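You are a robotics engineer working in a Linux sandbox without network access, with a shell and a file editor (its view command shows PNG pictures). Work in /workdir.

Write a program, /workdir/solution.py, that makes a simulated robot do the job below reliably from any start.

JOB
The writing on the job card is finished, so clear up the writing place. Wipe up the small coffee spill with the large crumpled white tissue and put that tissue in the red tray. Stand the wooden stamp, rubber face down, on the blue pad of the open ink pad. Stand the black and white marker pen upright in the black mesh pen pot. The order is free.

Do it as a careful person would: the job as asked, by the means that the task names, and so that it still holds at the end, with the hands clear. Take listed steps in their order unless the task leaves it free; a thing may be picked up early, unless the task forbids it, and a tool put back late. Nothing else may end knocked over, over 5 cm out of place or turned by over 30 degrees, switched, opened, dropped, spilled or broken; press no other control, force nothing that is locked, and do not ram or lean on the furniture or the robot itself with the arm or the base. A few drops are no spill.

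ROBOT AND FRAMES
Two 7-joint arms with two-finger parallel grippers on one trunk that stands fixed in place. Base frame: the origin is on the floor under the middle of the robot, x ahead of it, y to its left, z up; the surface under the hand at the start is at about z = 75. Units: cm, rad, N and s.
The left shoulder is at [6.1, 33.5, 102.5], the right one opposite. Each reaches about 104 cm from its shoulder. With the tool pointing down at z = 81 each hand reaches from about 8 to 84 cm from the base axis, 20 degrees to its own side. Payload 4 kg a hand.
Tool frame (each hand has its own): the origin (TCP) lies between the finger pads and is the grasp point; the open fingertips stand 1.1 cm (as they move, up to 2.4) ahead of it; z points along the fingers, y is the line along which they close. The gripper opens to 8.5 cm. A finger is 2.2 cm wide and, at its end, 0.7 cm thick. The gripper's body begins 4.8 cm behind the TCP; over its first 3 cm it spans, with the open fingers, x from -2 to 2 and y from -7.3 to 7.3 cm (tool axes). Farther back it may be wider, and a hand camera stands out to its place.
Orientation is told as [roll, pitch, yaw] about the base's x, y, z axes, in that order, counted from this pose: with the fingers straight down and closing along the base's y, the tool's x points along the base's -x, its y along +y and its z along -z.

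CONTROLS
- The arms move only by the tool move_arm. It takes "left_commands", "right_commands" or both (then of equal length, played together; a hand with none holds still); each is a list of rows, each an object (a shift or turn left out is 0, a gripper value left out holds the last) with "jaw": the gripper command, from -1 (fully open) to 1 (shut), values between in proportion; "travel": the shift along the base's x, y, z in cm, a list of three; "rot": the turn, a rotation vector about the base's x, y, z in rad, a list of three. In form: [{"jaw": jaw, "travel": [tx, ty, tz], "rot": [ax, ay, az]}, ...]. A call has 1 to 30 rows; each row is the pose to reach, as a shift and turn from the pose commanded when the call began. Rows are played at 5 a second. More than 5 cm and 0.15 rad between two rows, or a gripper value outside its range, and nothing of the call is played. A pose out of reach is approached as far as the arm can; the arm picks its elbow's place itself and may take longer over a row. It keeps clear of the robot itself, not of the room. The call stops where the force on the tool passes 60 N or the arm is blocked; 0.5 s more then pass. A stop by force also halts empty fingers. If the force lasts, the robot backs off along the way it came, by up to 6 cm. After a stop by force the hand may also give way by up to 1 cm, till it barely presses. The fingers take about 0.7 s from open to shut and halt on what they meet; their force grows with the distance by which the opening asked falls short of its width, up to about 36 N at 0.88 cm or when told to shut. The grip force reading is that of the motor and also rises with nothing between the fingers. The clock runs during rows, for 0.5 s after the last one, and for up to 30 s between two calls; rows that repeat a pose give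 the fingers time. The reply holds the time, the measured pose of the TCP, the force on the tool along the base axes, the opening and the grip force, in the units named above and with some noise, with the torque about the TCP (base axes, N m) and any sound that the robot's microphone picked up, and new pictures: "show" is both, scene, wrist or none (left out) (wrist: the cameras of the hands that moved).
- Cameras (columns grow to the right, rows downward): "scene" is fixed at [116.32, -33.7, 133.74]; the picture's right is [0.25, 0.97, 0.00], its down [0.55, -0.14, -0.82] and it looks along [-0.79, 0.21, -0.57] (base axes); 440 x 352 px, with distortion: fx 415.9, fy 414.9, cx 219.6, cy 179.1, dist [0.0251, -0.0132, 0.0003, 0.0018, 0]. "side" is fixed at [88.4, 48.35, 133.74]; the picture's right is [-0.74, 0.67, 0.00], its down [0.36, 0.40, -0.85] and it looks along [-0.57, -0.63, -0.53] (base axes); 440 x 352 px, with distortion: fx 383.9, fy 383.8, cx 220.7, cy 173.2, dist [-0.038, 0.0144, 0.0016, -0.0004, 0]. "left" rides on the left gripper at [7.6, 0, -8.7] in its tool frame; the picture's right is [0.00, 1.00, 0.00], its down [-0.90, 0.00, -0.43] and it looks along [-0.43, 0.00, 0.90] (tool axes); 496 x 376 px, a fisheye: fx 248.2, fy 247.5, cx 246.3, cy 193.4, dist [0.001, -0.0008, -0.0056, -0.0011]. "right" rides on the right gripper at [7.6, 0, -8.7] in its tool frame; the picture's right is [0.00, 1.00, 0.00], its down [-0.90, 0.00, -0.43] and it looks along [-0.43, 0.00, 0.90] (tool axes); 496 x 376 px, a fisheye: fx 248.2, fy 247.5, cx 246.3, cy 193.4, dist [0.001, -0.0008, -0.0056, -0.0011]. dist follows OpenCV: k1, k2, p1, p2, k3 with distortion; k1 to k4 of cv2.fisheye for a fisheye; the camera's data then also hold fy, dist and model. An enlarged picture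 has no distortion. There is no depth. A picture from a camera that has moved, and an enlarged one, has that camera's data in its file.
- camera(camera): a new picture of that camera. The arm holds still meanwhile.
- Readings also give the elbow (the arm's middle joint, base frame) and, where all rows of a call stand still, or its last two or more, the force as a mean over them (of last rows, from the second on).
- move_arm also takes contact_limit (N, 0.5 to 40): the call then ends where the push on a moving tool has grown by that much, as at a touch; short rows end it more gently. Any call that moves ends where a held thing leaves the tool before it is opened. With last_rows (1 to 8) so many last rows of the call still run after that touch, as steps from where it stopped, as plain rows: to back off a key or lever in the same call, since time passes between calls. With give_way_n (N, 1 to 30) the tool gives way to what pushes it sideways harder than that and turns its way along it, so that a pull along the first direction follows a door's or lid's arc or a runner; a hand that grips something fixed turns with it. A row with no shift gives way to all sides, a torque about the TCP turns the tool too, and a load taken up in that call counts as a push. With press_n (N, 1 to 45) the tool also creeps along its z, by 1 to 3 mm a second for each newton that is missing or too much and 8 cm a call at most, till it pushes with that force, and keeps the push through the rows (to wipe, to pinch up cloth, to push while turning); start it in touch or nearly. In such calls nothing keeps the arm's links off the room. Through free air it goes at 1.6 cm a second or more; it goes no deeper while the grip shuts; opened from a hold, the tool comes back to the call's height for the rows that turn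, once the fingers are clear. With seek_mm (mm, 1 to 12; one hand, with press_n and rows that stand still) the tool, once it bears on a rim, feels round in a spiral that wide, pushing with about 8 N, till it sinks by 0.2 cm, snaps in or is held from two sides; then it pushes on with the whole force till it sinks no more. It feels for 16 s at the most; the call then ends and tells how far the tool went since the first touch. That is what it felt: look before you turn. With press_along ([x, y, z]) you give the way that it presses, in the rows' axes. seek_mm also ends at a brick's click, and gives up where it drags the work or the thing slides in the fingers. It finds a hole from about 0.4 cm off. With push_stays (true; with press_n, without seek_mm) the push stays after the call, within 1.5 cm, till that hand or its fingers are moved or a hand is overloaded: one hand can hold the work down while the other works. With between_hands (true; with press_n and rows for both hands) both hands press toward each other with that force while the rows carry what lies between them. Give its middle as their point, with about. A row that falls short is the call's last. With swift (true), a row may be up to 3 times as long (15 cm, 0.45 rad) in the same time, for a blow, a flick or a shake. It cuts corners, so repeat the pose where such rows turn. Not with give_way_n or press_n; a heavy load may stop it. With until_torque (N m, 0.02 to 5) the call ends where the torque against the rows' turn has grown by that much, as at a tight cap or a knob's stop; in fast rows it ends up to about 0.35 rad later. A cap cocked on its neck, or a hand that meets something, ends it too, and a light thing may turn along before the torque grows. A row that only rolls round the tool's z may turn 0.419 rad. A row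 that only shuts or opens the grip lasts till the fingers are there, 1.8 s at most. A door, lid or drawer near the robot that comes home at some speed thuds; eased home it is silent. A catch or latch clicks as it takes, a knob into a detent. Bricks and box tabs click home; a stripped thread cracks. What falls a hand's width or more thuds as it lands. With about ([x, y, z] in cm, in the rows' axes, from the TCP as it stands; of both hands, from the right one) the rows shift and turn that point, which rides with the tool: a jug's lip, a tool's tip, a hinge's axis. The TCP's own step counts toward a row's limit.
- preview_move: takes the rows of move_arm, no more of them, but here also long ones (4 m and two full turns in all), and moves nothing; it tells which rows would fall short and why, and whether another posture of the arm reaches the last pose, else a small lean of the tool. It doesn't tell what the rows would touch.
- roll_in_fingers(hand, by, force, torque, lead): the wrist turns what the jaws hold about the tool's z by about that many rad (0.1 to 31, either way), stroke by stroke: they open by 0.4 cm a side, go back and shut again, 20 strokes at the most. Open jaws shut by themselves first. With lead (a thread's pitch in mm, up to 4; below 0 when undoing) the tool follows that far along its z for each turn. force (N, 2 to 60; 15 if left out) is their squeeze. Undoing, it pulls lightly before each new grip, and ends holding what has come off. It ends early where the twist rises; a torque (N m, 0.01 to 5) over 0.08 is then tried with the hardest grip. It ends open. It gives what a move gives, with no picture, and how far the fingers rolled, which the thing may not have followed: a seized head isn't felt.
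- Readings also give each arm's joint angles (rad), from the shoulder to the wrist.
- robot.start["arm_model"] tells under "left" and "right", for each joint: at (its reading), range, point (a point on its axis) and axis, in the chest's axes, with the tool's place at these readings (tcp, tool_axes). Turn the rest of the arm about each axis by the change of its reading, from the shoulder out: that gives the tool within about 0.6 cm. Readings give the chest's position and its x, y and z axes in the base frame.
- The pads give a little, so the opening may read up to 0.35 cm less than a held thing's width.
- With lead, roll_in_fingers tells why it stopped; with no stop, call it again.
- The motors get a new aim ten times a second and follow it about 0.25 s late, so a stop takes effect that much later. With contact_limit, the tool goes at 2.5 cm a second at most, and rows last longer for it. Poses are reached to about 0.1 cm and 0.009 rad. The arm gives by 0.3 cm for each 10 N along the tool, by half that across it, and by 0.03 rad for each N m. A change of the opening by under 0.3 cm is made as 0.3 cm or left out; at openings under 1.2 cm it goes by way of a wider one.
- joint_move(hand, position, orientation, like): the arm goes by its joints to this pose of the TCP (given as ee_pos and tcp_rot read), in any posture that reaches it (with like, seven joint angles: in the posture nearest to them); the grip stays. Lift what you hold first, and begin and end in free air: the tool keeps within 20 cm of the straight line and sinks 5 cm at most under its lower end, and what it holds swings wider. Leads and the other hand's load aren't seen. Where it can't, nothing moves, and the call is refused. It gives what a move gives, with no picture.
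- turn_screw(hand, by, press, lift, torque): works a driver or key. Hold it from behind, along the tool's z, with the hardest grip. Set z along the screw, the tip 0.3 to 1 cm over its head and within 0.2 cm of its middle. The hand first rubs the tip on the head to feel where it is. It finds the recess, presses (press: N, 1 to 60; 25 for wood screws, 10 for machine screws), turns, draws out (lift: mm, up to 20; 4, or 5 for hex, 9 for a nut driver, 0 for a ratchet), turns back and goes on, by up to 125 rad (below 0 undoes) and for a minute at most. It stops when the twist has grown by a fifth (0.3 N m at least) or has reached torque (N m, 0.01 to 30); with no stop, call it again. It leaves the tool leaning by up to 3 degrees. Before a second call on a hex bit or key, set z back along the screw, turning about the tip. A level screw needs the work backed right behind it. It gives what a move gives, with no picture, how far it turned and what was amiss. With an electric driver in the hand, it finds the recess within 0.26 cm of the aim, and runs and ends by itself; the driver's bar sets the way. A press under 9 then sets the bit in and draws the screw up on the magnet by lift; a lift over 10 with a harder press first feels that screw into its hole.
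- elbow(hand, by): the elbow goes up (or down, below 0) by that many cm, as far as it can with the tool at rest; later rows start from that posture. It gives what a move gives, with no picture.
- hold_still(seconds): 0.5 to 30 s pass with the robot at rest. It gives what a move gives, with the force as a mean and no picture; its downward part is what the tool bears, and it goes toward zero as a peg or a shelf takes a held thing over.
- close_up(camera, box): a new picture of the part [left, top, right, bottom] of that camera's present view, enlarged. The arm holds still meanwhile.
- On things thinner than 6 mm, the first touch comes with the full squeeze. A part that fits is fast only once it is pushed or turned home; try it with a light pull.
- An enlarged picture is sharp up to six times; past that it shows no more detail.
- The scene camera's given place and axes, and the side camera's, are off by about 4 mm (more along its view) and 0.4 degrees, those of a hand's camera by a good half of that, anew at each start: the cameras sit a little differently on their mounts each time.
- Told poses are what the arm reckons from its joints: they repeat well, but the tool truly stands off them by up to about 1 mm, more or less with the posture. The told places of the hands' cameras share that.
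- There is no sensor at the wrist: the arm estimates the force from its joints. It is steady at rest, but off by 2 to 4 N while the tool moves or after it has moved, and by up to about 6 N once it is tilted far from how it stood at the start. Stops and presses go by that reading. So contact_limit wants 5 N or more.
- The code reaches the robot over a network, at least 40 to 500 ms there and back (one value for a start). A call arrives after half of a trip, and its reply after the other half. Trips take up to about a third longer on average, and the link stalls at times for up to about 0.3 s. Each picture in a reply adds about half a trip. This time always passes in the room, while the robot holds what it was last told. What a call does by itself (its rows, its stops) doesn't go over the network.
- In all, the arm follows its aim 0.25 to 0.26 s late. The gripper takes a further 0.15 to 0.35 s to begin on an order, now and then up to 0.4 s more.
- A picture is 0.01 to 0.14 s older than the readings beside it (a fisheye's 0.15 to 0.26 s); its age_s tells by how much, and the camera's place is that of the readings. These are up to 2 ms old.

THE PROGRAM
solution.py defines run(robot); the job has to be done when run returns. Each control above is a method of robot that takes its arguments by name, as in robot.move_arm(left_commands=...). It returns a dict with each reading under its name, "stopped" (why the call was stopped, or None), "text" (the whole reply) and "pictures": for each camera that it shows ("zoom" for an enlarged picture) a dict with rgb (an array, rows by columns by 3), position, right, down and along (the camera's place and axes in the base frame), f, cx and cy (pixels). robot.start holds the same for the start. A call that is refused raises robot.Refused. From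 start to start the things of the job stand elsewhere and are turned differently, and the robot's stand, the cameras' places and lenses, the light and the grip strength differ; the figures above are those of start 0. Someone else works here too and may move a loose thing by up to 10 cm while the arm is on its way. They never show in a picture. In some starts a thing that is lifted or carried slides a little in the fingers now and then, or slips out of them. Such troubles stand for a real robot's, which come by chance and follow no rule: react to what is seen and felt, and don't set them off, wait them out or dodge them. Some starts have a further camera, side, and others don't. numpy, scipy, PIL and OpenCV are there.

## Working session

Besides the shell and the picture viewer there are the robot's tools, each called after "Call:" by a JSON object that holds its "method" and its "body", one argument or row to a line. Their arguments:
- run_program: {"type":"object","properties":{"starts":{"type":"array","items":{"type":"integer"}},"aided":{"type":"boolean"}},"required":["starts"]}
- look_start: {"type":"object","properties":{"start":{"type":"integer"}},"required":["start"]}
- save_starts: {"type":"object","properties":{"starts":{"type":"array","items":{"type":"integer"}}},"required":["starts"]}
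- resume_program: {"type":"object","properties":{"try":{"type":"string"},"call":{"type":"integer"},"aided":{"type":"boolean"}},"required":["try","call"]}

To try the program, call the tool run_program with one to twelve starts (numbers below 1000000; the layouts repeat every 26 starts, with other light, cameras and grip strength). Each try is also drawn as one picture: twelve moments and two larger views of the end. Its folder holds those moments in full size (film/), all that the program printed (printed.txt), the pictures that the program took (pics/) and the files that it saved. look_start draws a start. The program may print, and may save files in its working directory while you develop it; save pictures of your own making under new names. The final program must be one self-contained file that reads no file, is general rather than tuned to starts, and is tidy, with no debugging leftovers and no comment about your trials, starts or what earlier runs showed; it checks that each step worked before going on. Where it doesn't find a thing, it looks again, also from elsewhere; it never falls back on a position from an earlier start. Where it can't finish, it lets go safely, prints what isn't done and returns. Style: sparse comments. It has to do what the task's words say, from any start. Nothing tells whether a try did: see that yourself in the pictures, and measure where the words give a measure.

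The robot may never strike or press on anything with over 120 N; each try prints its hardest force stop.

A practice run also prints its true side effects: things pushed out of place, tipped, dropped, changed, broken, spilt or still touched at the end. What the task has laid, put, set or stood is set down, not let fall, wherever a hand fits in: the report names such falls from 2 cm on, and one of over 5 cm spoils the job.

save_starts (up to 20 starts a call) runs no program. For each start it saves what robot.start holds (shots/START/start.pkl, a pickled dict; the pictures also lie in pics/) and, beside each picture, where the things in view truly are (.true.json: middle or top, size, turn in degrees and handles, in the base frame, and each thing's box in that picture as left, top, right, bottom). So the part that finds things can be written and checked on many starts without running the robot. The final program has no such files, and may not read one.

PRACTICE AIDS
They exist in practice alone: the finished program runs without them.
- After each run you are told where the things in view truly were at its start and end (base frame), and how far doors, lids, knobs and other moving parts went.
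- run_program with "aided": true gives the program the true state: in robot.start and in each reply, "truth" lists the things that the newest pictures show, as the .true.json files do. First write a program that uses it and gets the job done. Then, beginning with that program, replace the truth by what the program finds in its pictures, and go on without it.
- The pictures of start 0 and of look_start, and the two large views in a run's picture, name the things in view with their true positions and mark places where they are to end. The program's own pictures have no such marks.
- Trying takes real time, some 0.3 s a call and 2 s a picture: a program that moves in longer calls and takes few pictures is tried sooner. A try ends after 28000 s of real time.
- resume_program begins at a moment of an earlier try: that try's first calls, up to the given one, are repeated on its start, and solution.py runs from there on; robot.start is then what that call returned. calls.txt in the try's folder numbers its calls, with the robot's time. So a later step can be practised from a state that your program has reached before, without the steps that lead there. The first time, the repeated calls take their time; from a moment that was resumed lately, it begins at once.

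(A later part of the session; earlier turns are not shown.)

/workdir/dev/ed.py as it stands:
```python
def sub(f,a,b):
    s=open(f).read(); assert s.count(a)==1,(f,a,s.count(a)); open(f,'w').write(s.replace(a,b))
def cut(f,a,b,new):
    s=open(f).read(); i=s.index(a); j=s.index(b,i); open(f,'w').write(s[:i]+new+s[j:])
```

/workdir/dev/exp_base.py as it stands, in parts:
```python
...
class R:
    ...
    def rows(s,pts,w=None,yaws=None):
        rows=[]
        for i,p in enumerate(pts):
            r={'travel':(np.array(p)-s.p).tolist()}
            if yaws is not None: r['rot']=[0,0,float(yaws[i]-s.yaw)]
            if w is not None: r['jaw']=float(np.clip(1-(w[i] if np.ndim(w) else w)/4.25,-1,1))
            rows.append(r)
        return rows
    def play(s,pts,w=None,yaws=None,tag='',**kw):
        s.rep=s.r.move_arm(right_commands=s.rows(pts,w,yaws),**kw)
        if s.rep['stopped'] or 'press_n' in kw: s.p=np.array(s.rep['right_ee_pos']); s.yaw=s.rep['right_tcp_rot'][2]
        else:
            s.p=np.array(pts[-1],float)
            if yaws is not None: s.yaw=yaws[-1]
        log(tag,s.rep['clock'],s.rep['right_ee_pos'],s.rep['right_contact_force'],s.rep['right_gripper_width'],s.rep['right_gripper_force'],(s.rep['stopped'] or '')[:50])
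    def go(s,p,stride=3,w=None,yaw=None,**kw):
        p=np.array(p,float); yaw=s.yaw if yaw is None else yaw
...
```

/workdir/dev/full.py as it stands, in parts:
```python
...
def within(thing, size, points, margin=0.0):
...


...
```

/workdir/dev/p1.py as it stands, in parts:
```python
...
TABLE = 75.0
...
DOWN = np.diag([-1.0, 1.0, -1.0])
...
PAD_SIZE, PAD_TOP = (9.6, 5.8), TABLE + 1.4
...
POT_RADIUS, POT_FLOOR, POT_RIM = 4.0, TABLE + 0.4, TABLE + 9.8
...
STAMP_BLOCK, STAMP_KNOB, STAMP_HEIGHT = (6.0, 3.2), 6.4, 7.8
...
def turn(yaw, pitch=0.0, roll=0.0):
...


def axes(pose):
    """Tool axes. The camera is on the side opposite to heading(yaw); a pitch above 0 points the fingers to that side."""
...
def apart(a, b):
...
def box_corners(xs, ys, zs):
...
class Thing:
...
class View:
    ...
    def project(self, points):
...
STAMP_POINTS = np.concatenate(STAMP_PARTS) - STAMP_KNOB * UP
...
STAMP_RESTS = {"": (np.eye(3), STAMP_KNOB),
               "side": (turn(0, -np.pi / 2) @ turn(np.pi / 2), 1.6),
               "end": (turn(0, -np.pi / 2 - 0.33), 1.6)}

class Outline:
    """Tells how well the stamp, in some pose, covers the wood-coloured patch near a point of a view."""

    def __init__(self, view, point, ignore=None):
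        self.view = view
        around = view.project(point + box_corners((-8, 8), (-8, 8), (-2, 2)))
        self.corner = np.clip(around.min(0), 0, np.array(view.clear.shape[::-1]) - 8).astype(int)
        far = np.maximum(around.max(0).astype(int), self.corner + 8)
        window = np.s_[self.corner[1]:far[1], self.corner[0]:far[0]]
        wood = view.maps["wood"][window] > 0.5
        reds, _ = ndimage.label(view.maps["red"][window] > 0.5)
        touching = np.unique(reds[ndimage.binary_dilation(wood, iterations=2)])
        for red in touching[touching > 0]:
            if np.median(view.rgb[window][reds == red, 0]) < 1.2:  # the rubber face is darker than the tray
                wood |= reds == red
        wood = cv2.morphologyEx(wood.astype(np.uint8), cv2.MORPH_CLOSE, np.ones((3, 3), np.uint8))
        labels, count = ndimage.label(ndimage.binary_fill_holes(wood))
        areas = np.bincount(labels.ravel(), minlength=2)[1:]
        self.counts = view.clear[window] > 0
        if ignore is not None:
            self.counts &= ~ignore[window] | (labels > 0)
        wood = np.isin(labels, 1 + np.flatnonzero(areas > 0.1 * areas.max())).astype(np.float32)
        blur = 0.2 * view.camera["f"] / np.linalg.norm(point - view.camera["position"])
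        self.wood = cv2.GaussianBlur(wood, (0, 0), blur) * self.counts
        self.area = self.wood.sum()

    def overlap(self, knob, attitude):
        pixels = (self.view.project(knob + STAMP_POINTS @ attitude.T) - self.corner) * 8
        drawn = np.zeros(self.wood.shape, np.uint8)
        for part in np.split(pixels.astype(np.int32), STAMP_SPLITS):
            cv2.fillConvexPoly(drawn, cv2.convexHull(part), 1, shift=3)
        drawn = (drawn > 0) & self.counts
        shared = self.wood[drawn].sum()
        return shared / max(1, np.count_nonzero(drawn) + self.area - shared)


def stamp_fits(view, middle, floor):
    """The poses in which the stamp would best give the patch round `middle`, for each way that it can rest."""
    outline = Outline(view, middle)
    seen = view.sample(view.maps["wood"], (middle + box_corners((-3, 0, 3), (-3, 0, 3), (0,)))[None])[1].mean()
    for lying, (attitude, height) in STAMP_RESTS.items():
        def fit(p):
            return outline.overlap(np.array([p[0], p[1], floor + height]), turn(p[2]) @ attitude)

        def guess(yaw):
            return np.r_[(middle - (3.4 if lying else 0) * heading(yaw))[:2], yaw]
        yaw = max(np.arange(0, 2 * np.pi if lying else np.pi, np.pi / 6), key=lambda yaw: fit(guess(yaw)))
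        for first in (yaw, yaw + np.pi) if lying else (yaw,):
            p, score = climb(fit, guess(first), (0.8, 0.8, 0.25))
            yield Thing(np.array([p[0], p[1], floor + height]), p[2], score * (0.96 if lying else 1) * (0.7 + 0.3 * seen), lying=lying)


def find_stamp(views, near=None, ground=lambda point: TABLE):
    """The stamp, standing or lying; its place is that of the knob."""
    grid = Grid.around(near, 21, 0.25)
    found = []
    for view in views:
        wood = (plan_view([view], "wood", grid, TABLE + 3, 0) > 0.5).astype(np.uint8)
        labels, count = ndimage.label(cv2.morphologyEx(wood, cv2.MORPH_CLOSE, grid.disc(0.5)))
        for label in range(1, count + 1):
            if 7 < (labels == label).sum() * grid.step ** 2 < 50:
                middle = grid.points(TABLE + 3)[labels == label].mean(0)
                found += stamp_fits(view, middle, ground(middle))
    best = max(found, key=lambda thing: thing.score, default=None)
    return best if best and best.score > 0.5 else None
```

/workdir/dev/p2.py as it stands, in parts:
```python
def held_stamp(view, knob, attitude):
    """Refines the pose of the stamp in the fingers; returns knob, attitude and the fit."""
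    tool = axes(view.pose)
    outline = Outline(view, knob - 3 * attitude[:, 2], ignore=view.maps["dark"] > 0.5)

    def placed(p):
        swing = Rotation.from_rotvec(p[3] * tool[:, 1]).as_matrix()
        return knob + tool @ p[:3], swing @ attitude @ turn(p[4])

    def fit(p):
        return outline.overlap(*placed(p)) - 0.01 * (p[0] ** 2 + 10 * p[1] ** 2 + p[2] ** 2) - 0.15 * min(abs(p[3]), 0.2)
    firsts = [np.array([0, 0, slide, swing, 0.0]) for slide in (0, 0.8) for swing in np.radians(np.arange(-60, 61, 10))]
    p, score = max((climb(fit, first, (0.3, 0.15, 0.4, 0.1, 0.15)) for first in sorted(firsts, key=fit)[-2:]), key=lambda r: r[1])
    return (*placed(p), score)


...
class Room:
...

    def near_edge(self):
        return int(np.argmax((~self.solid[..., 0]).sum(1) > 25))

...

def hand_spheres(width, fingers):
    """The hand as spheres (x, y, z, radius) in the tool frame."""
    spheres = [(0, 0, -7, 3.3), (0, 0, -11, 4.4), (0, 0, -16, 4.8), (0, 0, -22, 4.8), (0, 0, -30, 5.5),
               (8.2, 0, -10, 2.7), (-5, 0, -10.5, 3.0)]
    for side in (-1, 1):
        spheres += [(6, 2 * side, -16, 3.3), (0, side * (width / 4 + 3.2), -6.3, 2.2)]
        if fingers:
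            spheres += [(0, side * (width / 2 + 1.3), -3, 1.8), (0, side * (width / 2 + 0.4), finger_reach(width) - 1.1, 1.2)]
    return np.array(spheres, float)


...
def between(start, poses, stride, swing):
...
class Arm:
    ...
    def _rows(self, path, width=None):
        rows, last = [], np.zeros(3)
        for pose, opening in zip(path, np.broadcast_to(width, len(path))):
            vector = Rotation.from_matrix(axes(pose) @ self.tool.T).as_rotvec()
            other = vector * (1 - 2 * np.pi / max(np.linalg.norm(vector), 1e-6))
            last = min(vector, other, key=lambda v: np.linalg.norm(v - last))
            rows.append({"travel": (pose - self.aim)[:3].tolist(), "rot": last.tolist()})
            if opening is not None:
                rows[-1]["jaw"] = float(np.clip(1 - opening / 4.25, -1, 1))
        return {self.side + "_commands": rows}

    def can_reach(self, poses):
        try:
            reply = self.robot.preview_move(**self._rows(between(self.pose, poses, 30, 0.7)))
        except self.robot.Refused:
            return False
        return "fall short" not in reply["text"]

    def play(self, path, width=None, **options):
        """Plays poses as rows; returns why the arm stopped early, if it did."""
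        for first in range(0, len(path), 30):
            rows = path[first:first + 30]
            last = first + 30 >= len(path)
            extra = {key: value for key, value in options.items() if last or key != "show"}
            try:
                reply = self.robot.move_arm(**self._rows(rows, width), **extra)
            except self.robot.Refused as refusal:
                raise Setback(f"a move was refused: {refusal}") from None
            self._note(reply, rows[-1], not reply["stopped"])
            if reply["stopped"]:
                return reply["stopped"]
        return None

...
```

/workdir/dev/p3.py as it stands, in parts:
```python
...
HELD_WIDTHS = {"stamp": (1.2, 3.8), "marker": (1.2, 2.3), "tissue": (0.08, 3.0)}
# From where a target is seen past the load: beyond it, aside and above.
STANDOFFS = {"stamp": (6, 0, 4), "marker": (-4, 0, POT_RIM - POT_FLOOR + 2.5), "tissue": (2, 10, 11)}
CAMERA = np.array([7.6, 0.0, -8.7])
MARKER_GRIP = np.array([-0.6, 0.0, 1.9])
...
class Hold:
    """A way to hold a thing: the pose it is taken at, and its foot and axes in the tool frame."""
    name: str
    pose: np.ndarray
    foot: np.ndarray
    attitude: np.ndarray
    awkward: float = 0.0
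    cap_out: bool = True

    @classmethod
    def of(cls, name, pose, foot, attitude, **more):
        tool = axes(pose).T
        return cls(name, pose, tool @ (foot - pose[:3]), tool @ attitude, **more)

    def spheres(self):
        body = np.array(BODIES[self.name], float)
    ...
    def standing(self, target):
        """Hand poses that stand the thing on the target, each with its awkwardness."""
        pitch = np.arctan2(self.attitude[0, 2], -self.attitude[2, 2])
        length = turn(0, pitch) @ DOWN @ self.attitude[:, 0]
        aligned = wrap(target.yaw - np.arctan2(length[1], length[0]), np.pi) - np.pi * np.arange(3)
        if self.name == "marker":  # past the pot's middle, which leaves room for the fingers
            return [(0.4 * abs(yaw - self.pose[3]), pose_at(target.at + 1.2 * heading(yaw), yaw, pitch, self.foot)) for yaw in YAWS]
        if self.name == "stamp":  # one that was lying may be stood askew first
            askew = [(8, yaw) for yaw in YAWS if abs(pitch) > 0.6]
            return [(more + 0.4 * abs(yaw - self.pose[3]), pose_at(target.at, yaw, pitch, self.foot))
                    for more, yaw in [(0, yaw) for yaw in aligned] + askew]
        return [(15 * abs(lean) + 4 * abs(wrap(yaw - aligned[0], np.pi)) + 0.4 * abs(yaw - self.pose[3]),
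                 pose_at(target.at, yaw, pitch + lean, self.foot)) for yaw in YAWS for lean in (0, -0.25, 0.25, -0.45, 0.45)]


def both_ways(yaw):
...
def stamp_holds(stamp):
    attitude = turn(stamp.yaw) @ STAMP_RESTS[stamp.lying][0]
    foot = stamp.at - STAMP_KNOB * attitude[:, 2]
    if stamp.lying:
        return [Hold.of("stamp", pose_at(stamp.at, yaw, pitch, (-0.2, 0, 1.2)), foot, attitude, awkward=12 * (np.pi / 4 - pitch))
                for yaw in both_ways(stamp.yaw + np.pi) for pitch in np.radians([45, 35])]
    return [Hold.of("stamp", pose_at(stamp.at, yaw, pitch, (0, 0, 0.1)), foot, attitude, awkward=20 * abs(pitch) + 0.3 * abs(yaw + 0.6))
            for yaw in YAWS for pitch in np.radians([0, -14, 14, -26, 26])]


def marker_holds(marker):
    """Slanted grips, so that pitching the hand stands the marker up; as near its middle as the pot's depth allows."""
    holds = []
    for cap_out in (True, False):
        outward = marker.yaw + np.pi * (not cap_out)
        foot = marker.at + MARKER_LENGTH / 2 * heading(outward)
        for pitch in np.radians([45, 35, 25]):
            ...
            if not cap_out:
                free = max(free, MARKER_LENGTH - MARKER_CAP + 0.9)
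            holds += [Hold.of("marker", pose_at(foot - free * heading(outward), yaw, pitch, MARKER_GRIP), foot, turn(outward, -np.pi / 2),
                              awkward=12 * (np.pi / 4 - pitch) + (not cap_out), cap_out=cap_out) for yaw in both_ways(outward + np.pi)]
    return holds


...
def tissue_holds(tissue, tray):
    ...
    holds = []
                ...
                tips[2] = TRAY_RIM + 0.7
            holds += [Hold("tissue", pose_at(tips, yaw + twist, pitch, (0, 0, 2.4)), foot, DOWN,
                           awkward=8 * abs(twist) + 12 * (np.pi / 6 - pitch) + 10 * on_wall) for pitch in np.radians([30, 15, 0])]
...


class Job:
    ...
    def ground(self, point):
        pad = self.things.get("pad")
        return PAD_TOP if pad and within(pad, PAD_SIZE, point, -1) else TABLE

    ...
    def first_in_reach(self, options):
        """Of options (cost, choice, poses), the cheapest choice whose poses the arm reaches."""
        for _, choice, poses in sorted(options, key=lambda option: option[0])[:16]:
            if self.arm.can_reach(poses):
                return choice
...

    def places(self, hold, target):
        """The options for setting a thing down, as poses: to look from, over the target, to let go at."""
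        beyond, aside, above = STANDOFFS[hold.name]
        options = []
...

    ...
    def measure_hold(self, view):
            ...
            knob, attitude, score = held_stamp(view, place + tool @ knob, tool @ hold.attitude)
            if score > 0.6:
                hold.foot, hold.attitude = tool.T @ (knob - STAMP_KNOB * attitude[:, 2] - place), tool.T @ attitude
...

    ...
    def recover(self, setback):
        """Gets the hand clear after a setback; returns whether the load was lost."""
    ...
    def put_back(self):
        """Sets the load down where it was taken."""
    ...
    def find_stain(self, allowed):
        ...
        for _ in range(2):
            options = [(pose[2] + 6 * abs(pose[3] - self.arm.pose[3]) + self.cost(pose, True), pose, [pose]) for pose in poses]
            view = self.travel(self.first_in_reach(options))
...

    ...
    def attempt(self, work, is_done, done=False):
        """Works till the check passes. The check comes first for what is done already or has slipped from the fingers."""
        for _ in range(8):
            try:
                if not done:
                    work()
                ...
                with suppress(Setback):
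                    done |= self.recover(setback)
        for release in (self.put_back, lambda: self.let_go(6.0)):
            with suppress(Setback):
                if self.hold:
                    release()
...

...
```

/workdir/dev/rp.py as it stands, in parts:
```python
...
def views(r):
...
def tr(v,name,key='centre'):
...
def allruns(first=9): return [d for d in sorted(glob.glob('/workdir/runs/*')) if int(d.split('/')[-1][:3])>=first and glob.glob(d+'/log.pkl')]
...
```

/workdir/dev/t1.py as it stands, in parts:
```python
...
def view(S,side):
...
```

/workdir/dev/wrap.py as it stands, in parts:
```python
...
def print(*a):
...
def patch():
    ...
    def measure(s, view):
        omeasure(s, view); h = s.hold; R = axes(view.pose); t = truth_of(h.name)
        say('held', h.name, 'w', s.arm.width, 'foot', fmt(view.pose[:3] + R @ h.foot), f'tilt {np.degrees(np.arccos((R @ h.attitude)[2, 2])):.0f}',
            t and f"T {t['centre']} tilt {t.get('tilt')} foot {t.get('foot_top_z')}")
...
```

View /workdir/dev/v.png

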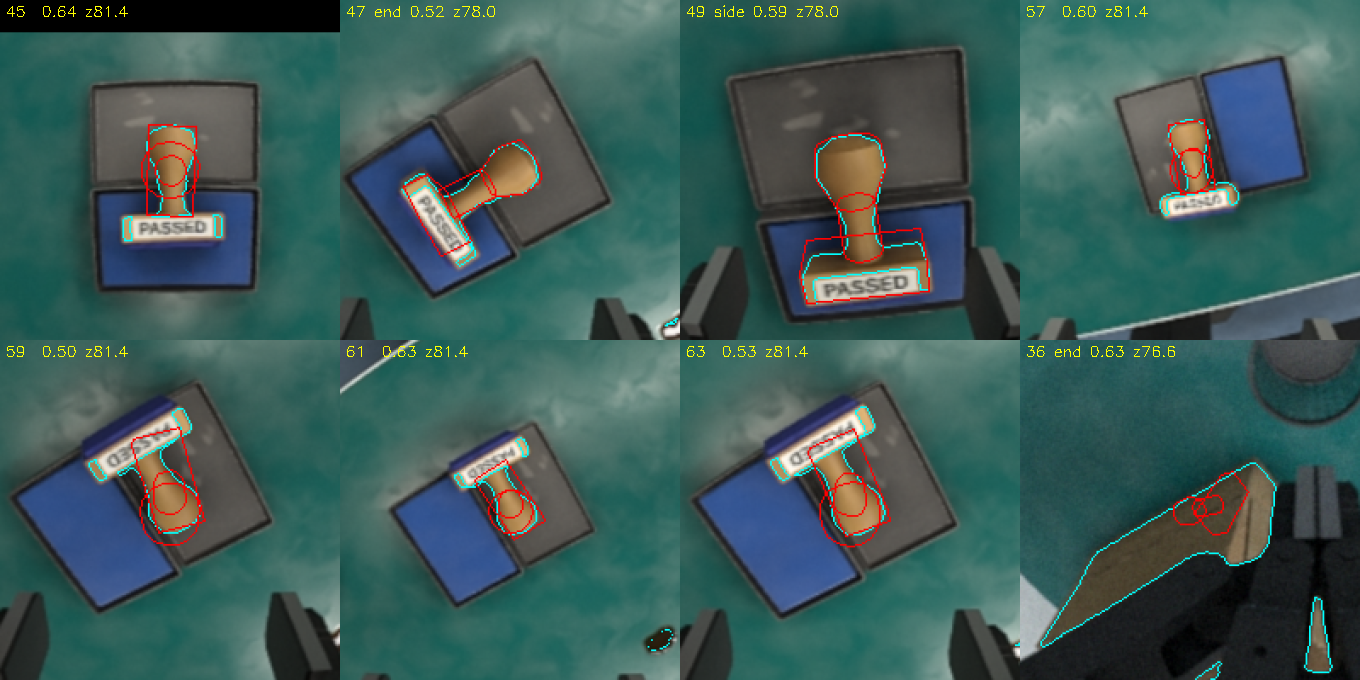

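```bash
cd /workdir/dev && cat > m3.py <<'E'
from ed import *
cut('p1.py','class Outline:','    def overlap','''class Outline:
    """Tells how well the stamp, in some pose, covers the wood-coloured patch near a point of a view.
    Pixels of the colour `unsure` count for nothing, nor do those farther than `reach` from the middle column."""

    def __init__(self, view, point, unsure, reach=np.inf):
        self.view = view
        around = view.project(point + box_corners((-8, 8), (-8, 8), (-2, 2)))
        self.corner = np.clip(around.min(0), 0, np.array(view.clear.shape[::-1]) - 8).astype(int)
        far = np.maximum(around.max(0).astype(int), self.corner + 8)
        window = np.s_[self.corner[1]:far[1], self.corner[0]:far[0]]
        wood = view.maps["wood"][window] > 0.5
        reds, _ = ndimage.label(view.maps["red"][window] > 0.5)
        touching = np.unique(reds[ndimage.binary_dilation(wood, iterations=2)])
        for red in touching[touching > 0]:
            if np.median(view.rgb[window][reds == red, 0]) < 1.2:  # the rubber face is darker than the tray
                wood |= reds == red
        wood = ndimage.binary_fill_holes(ndimage.binary_closing(wood, np.ones((3, 3))))
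        labels, _ = ndimage.label(wood)
        areas = np.bincount(labels.ravel(), minlength=2)[1:]
        wood = np.isin(labels, 1 + np.flatnonzero(areas > 0.03 * areas.max()))
        sure = wood | ~ndimage.binary_closing(view.maps[unsure][window] > 0.5, np.ones((5, 5)))
        columns = self.corner[0] + np.arange(wood.shape[1])
        self.counts = (view.clear[window] > 0) & sure & (np.abs(columns - view.camera["cx"]) < reach)
        blur = 0.2 * view.camera["f"] / np.linalg.norm(point - view.camera["position"])
        self.wood = cv2.GaussianBlur(wood.astype(np.float32), (0, 0), blur) * self.counts
        self.area = self.wood.sum()

''')
sub('p1.py','    outline = Outline(view, middle)\n','    outline = Outline(view, middle, "pale")  # the block bears a white label\n')
sub('p2.py','''    outline = Outline(view, knob - 3 * attitude[:, 2], ignore=view.maps["dark"] > 0.5)
''','''    reach = 1.2 * np.abs(view.project(knob + STAMP_POINTS @ attitude.T)[:, 0] - view.camera["cx"]).max()
    outline = Outline(view, knob - 3 * attitude[:, 2], "dark", reach)
''')
sub('p2.py','- 0.15 * min(abs(p[3]), 0.2)','- 0.15 * min(abs(p[3]), 0.2) - 0.2 * p[4] ** 2')
E
python3 m3.py; cat > q8.py <<'E'
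from rp import *
from multiprocessing import Pool
def one(d):
    out=[]
    try: V=views(d)
    except Exception as e: return out
    last=None; pad=None
    for v in V:
        p=tr(v,'ink pad','top')
        if p: pad=Thing(np.array(p['top']),np.radians(p['yaw']))
        t=tr(v,'rubber stamp'); h=v.log['hold']
        if h:
            if h['name']=='stamp' and t and v.log['width']>1 and v.pose[2]<95:
                tool=axes(v.pose); hh=[w for w in V if w.log['hold'] and w.n==v.n][0].log['hold']; knob=h['foot']+STAMP_KNOB*h['attitude'][:,2]
                k,a,s=held_stamp(v,v.pose[:3]+tool@knob,tool@h['attitude']); c=k-2.5*a[:,2]
                out.append(('held',d[-11:],v.n,s,np.linalg.norm(c-t['centre']),np.degrees(np.arccos(min(1,a[2,2]))),t['tilt']))
            continue
        g=lambda q: PAD_TOP if pad and within(pad,PAD_SIZE,q,-1) else TABLE
        r=find_stamp([v],None,g)
        if r:
            if t and apart(r.at,t['centre'])<5:
                ok=(t['tilt']>45)==bool(r.lying); c=r.at-(1.8*(turn(r.yaw)@STAMP_RESTS[r.lying][0])[:,2])
                out.append(('true' if ok else 'rest',d[-11:],v.n,r.score,apart(c,t['centre']),r.lying))
            else: out.append(('false',d[-11:],v.n,r.score,tuple(np.round(r.at[:2])),bool(t)))
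    return out
R=sum(Pool(4).map(one,[d for d in allruns(25)]),[]); pickle.dump(R,open('q8.pkl','wb'))
for kind in ('true','rest','false'):
    S=np.array([r[3] for r in R if r[0]==kind]); print(kind,len(S),np.histogram(S,np.arange(.5,.96,.05))[0])
print('lying true',np.histogram([r[3] for r in R if r[0]=='true' and r[5]],np.arange(.5,.96,.05))[0])
print('err pct',np.percentile([r[4] for r in R if r[0]=='true' and r[3]>.65],[50,90,99]).round(2))
print([(r[1],r[2],round(r[3],2)) for r in R if r[0]=='rest' and r[3]>.6][:14])
print([(r[1],r[2],round(r[3],2),r[4]) for r in R if r[0]=='false' and r[3]>.62][:10])
H=[r for r in R if r[0]=='held']; print(len(H),np.percentile([r[3] for r in H],[0,5,50]).round(2),np.percentile([r[4] for r in H],[50,90]).round(2))
for r in H:
    if r[4]>0.8 or abs(r[5]-r[6])>8 or r[3]<0.7: print(r[1],r[2],*[f'{x:.2f}' for x in r[3:]])
E
nproc; time python3 q8.py
```

```text
2
true 423 [  4  32  12  17  22  60 124 152   0]
rest 16 [ 2 10  1  0  0  3  0  0  0]
false 19 [1 1 8 3 3 3 0 0 0]
lying true [ 4 32 12 15  4 22  9  0  0]
err pct [0.3  0.61 1.1 ]
[('025_start55', 70, np.float64(0.63)), ('035_start71', 81, np.float64(0.79)), ('035_start71', 97, np.float64(0.78)), ('035_start71', 98, np.float64(0.78))]
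[('025_start52', 87, np.float64(0.63), (np.float64(64.0), np.float64(-57.0))), ('025_start54', 65, np.float64(0.67), (np.float64(50.0), np.float64(-58.0))), ('025_start62', 84, np.float64(0.77), (np.float64(72.0), np.float64(-57.0))), ('025_start62', 85, np.float64(0.78), (np.float64(54.0), np.float64(-63.0))), ('025_start64', 72, np.float64(0.64), (np.float64(59.0), np.float64(-59.0))), ('025_start64', 76, np.float64(0.72), (np.float64(60.0), np.float64(-58.0))), ('029_start68', 60, np.float64(0.73), (np.float64(53.0), np.float64(-60.0))), ('029_start69', 73, np.float64(0.63), (np.float64(75.0), np.float64(-58.0))), ('029_start69', 75, np.float64(0.63), (np.float64(75.0), np.float64(-58.0))), ('034_start52', 49, np.float64(0.67), (np.float64(58.0), np.float64(-61.0)))]
32 [0.59 0.85 0.91] [0.36 0.62]
029_start69 27 0.88 0.72 0.29 11.00
034_start52 15 0.59 1.20 60.17 12.00
035_start78 38 0.87 1.55 33.63 3.00
real	0m43.167s
user	1m9.678s
sys	0m8.488s
```

```bash
cd /workdir/dev && python3 q6.py >/dev/null && cp v.png v1.png && python3 q7.py && python3 -c "
import cv2,numpy as np
a=cv2.imread('v1.png')[:, :1110]; b=cv2.imread('v.png')[:340,:1360]; a=cv2.copyMakeBorder(a,0,0,0,1360-a.shape[1],0); cv2.imwrite('v.png',np.vstack([a,b]))" && echo ok
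```

```text
Traceback (most recent call last):
  File "/workdir/dev/q6.py", line 9, in <module>
    im=bgr(v); o=Outline(v,v.pose[:3]+tool@knob-3*(tool@h['attitude'])[:,2])
                 ~~~~~~~^^^^^^^^^^^^^^^^^^^^^^^^^^^^^^^^^^^^^^^^^^^^^^^^^^^^
TypeError: Outline.__init__() missing 1 required positional argument: 'unsure'
```

```bash
cd /workdir/dev && sed -i 's/; o=Outline.*$//' q6.py && python3 q6.py >/dev/null && cp v.png v1.png && python3 q7.py && python3 -c "
import cv2,numpy as np
a=cv2.imread('v1.png')[:, :1110]; b=cv2.imread('v.png')[:340,:1360]; a=cv2.copyMakeBorder(a,0,0,0,1360-a.shape[1],0); cv2.imwrite('v.png',np.vstack([a,b]))" && echo ok
```

```text
ok
```

View /workdir/dev/v.png

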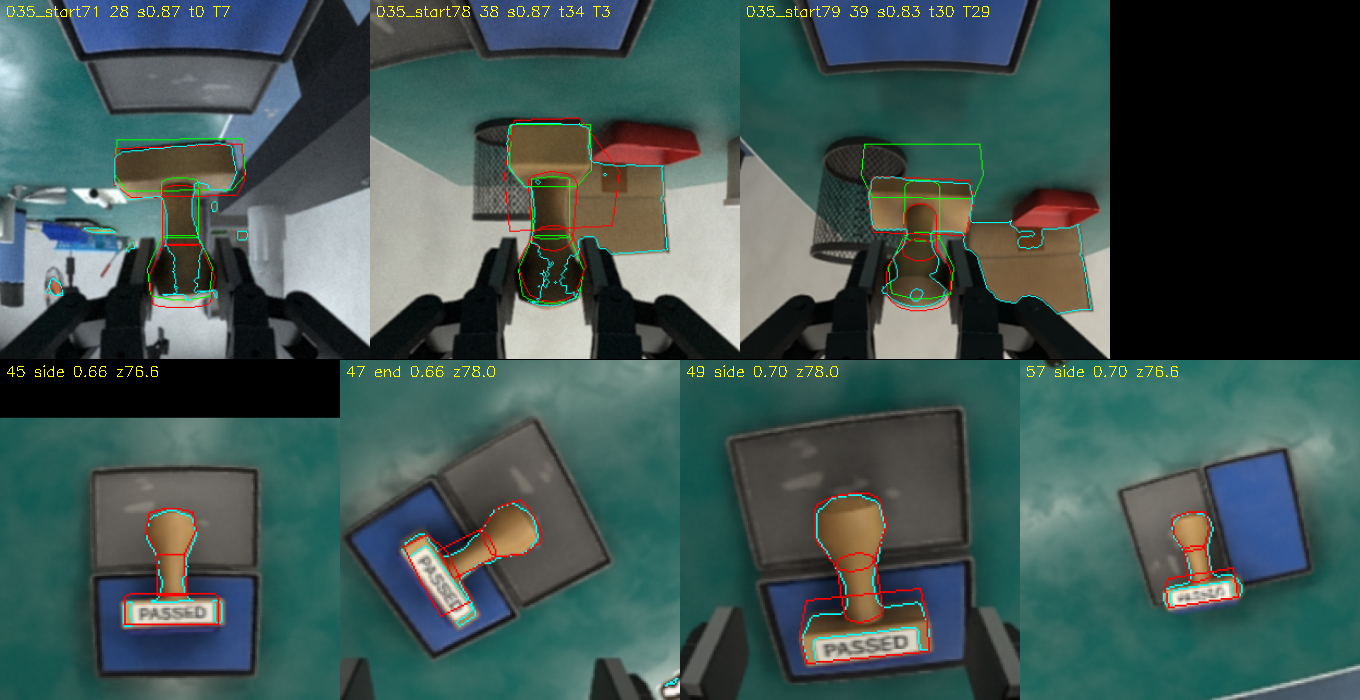

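```bash
cd /workdir/dev && grep -h "\] plan" ../runs/0{2,3}*/log.txt | awk '{print $3}' | sort -n | awk '{a[NR]=$1} END{print NR, a[int(NR*.5)], a[int(NR*.9)], a[int(NR*.97)]; for(i=NR-14;i<=NR;i++) printf "%s ", a[i]; print ""}'; grep -E "\] plan ([4-9][0-9]|[0-9]{3,})\." ../runs/0{2,3}*/log.txt | cut -c9-120 | head -20
```

```text
277 0.9 6.7 31.2
16.1 16.6 17.1 31.2 31.2 31.2 32.6 33.9 34.1 36.2 52.9 84.9 174.2 207.9 1564.9 
023_start9/log.txt:[216|80] plan 174.2 (87,-6,78)(-165,26)
029_start68/log.txt:[90|45] plan 84.9 (37,-18,83)(-56,89)
035_start71/log.txt:[113|37] plan 1564.9 (54,-61,78)(-270,0) (54,-61,78)(-360,0)
035_start78/log.txt:[121|43] plan 207.9 (50,-19,83)(-64,-98)
035_start79/log.txt:[313|167] plan 52.9 (41,-13,78)(-102,25) (38,-37,86)(-75,-65)
```

```bash
cd /workdir/dev && cat > m4.py <<'E'
from ed import *
# bulky things are no stamp
sub('p1.py','''def find_stamp(views, near=None, ground=lambda point: TABLE):
    """The stamp, standing or lying; its place is that of the knob."""''','''def find_stamp(views, near, ground):
    """The stamp, standing or lying; its place is that of the knob. ground(point) is the level there, if the stamp can be there."""''')
sub('p1.py','''                found += stamp_fits(view, middle, ground(middle))
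''','''                floor = ground(middle)
                found += stamp_fits(view, middle, floor) if floor else []
''')
cut('p2.py','    def near_edge(self):','def hand_spheres','''    def _on_table(self):
        solid = self.solid.copy()
        near_edge = np.argmax((~solid[..., 0]).sum(1) > 25)
        solid[:near_edge + 4] = False
        return solid

    def gaps(self, points):
        if self.distance is None:
            self.distance = ndimage.distance_transform_edt(~self._on_table())
        return ndimage.map_coordinates(self.distance, (points - self.cells[0, 0, 0]).T, order=1, mode="nearest")

    def bulky(self, point):
        """Whether a place belongs to something as broad and tall as a carton."""
        core = ndimage.distance_transform_edt(self._on_table()[..., 8]) > 6
        return (np.hypot(self.grid.x - point[0], self.grid.y - point[1])[core] < 10).any()


''')
sub('p3.py','''        pad = self.things.get("pad")
        return PAD_TOP if''','''        if self.room.bulky(point):
            return None
        pad = self.things.get("pad")
        return PAD_TOP if''')
sub('p3.py','            if score > 0.6:','            if score > 0.7:')
# lead-in rows
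cut('p2.py','''        for first in range(0, len(path), 30):''','''            except self.robot.Refused as refusal:''','''        while path:
            lead = self._lead_in(path[0])
            rows, path = path[:30 - len(lead)], path[30 - len(lead):]
            extra = {key: value for key, value in options.items() if not path or key != "show"}
            try:
                reply = self.robot.move_arm(**{self.side + "_commands": lead + self._rows(rows, width)}, **extra)
''')
sub('p2.py','''        return {self.side + "_commands": rows}

''','''        return rows

    def _lead_in(self, pose):
        """Rows that take out a turn that a stopped move has left, where that is too much for one row."""
        vector = Rotation.from_matrix(axes(pose) @ self.tool.T).as_rotvec()
        count = int(np.linalg.norm(vector) / 0.148)
        return [{"rot": (vector * (k + 1) / (count + 1)).tolist()} for k in range(count)]

''')
sub('p2.py','preview_move(**self._rows(between(self.pose, poses, 30, 0.7)))','preview_move(**{self.side + "_commands": self._rows(between(self.pose, poses, 30, 0.7))})')
# look_from
cut('p3.py','# From where a target is seen past the load','CAMERA =','')
sub('p3.py','''    """A way to hold a thing: the pose it is taken at, and its foot and axes in the tool frame."""''',
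'''    """A way to hold a thing: the pose it is taken at, its foot and axes in the tool frame, and from where
    (beyond, aside and above) its target can be seen past it."""''')
sub('p3.py','''    attitude: np.ndarray
    awkward''','''    attitude: np.ndarray
    standoff: tuple
    awkward''')
sub('p3.py','def of(cls, name, pose, foot, attitude, **more):','def of(cls, name, pose, foot, attitude, standoff, **more):')
sub('p3.py','tool @ attitude, **more)','tool @ attitude, standoff, **more)')
sub('p3.py','(-0.2, 0, 1.2)), foot, attitude, awkward','(-0.2, 0, 1.2)), foot, attitude, (-0.5, 0, 4.5), awkward')
sub('p3.py','''(0, 0, 0.1)), foot, attitude, awkward=20 * abs(pitch) + 0.3 * abs(yaw + 0.6))
            for''','''(0, 0, 0.1)), foot, attitude, (6, 0, 4),
                    awkward=20 * abs(pitch) + 0.3 * abs(yaw + 0.6)) for''')
sub('p3.py','''turn(outward, -np.pi / 2),
                              awkward=12 * (np.pi / 4 - pitch) + (not cap_out), cap_out=cap_out) for yaw in both_ways(outward + np.pi)]''','''turn(outward, -np.pi / 2),
                              (-4, 0, POT_RIM - POT_FLOOR + 2.5), awkward=12 * (np.pi / 4 - pitch) + (not cap_out), cap_out=cap_out)
                      for yaw in both_ways(outward + np.pi)]''')
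sub('p3.py','(0, 0, 2.4)), foot, DOWN,','(0, 0, 2.4)), foot, DOWN, (2, 10, 11),')
sub('p3.py','STANDOFFS[hold.name]','hold.standoff')
sub('p3.py','pitch = np.arctan2(self.attitude[0, 2], -self.attitude[2, 2])','pitch = np.clip(np.arctan2(self.attitude[0, 2], -self.attitude[2, 2]), -1.25, 1.0)')
# cost cap
sub('p3.py','''        for _, choice, poses in sorted(options, key=lambda option: option[0])[:16]:
            if self.arm.can_reach(poses):''','''        for cost, choice, poses in sorted(options, key=lambda option: option[0])[:20]:
            if cost < 150 and self.arm.can_reach(poses):''')
sub('p3.py','options = [(pose[2] + 6 * abs(','options = [(pose[2] - TABLE + 6 * abs(')
sub('p3.py','''        for _ in range(8):
            try:
                if not done:''','''        for count in range(8):
            try:
                if not done:''')
sub('p3.py','''                    done |= self.recover(setback)
''','''                    done |= self.recover(setback)
                    if self.hold and count % 3 == 2:
                        self.put_back()
''')
sub('wrap.py',"np.arccos((R @ h.attitude)[2, 2])","np.arccos(min(1, (R @ h.attitude)[2, 2]))")
E
python3 m4.py && ./build.sh dev tissue drop:st drop:ma && sed -i 's/find_stamp(\[v\],None,g)/find_stamp([v],None,lambda q: None if J.room.bulky(q) else g(q))/; s/    last=None; pad=None/    pad=None; J=fakejob(d) if int(d.split("start")[1])<40 else Job(FakeRobot(0)); L=pickle.load(open(d+"\/log.pkl","rb")); J.room.solid=np.unpackbits(L["solid"])[:np.prod(L["shape"])].reshape(L["shape"]).astype(bool)/' q8.py && python3 q8.py | head -7; grep -n "find_stamp\|globals" t1.py
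```

```text
1264 full.py
true 424 [  4  32  12  18  22  60 124 152   0]
rest 17 [ 2 10  2  0  0  3  0  0  0]
false 2 [0 0 1 0 1 0 0 0 0]
lying true [ 4 32 12 16  4 22  9  0  0]
err pct [0.3  0.61 1.1 ]
[('025_start54', 65, np.float64(0.65)), ('025_start55', 70, np.float64(0.63)), ('035_start71', 81, np.float64(0.79)), ('035_start71', 97, np.float64(0.78)), ('035_start71', 98, np.float64(0.78))]
[('025_start64', 72, np.float64(0.64), (np.float64(59.0), np.float64(-59.0))), ('025_start64', 76, np.float64(0.72), (np.float64(60.0), np.float64(-58.0)))]
13:        r=globals()['find_'+kind](V) if kind!='tissue' else find_tissue(V,None,find_card(V))
```

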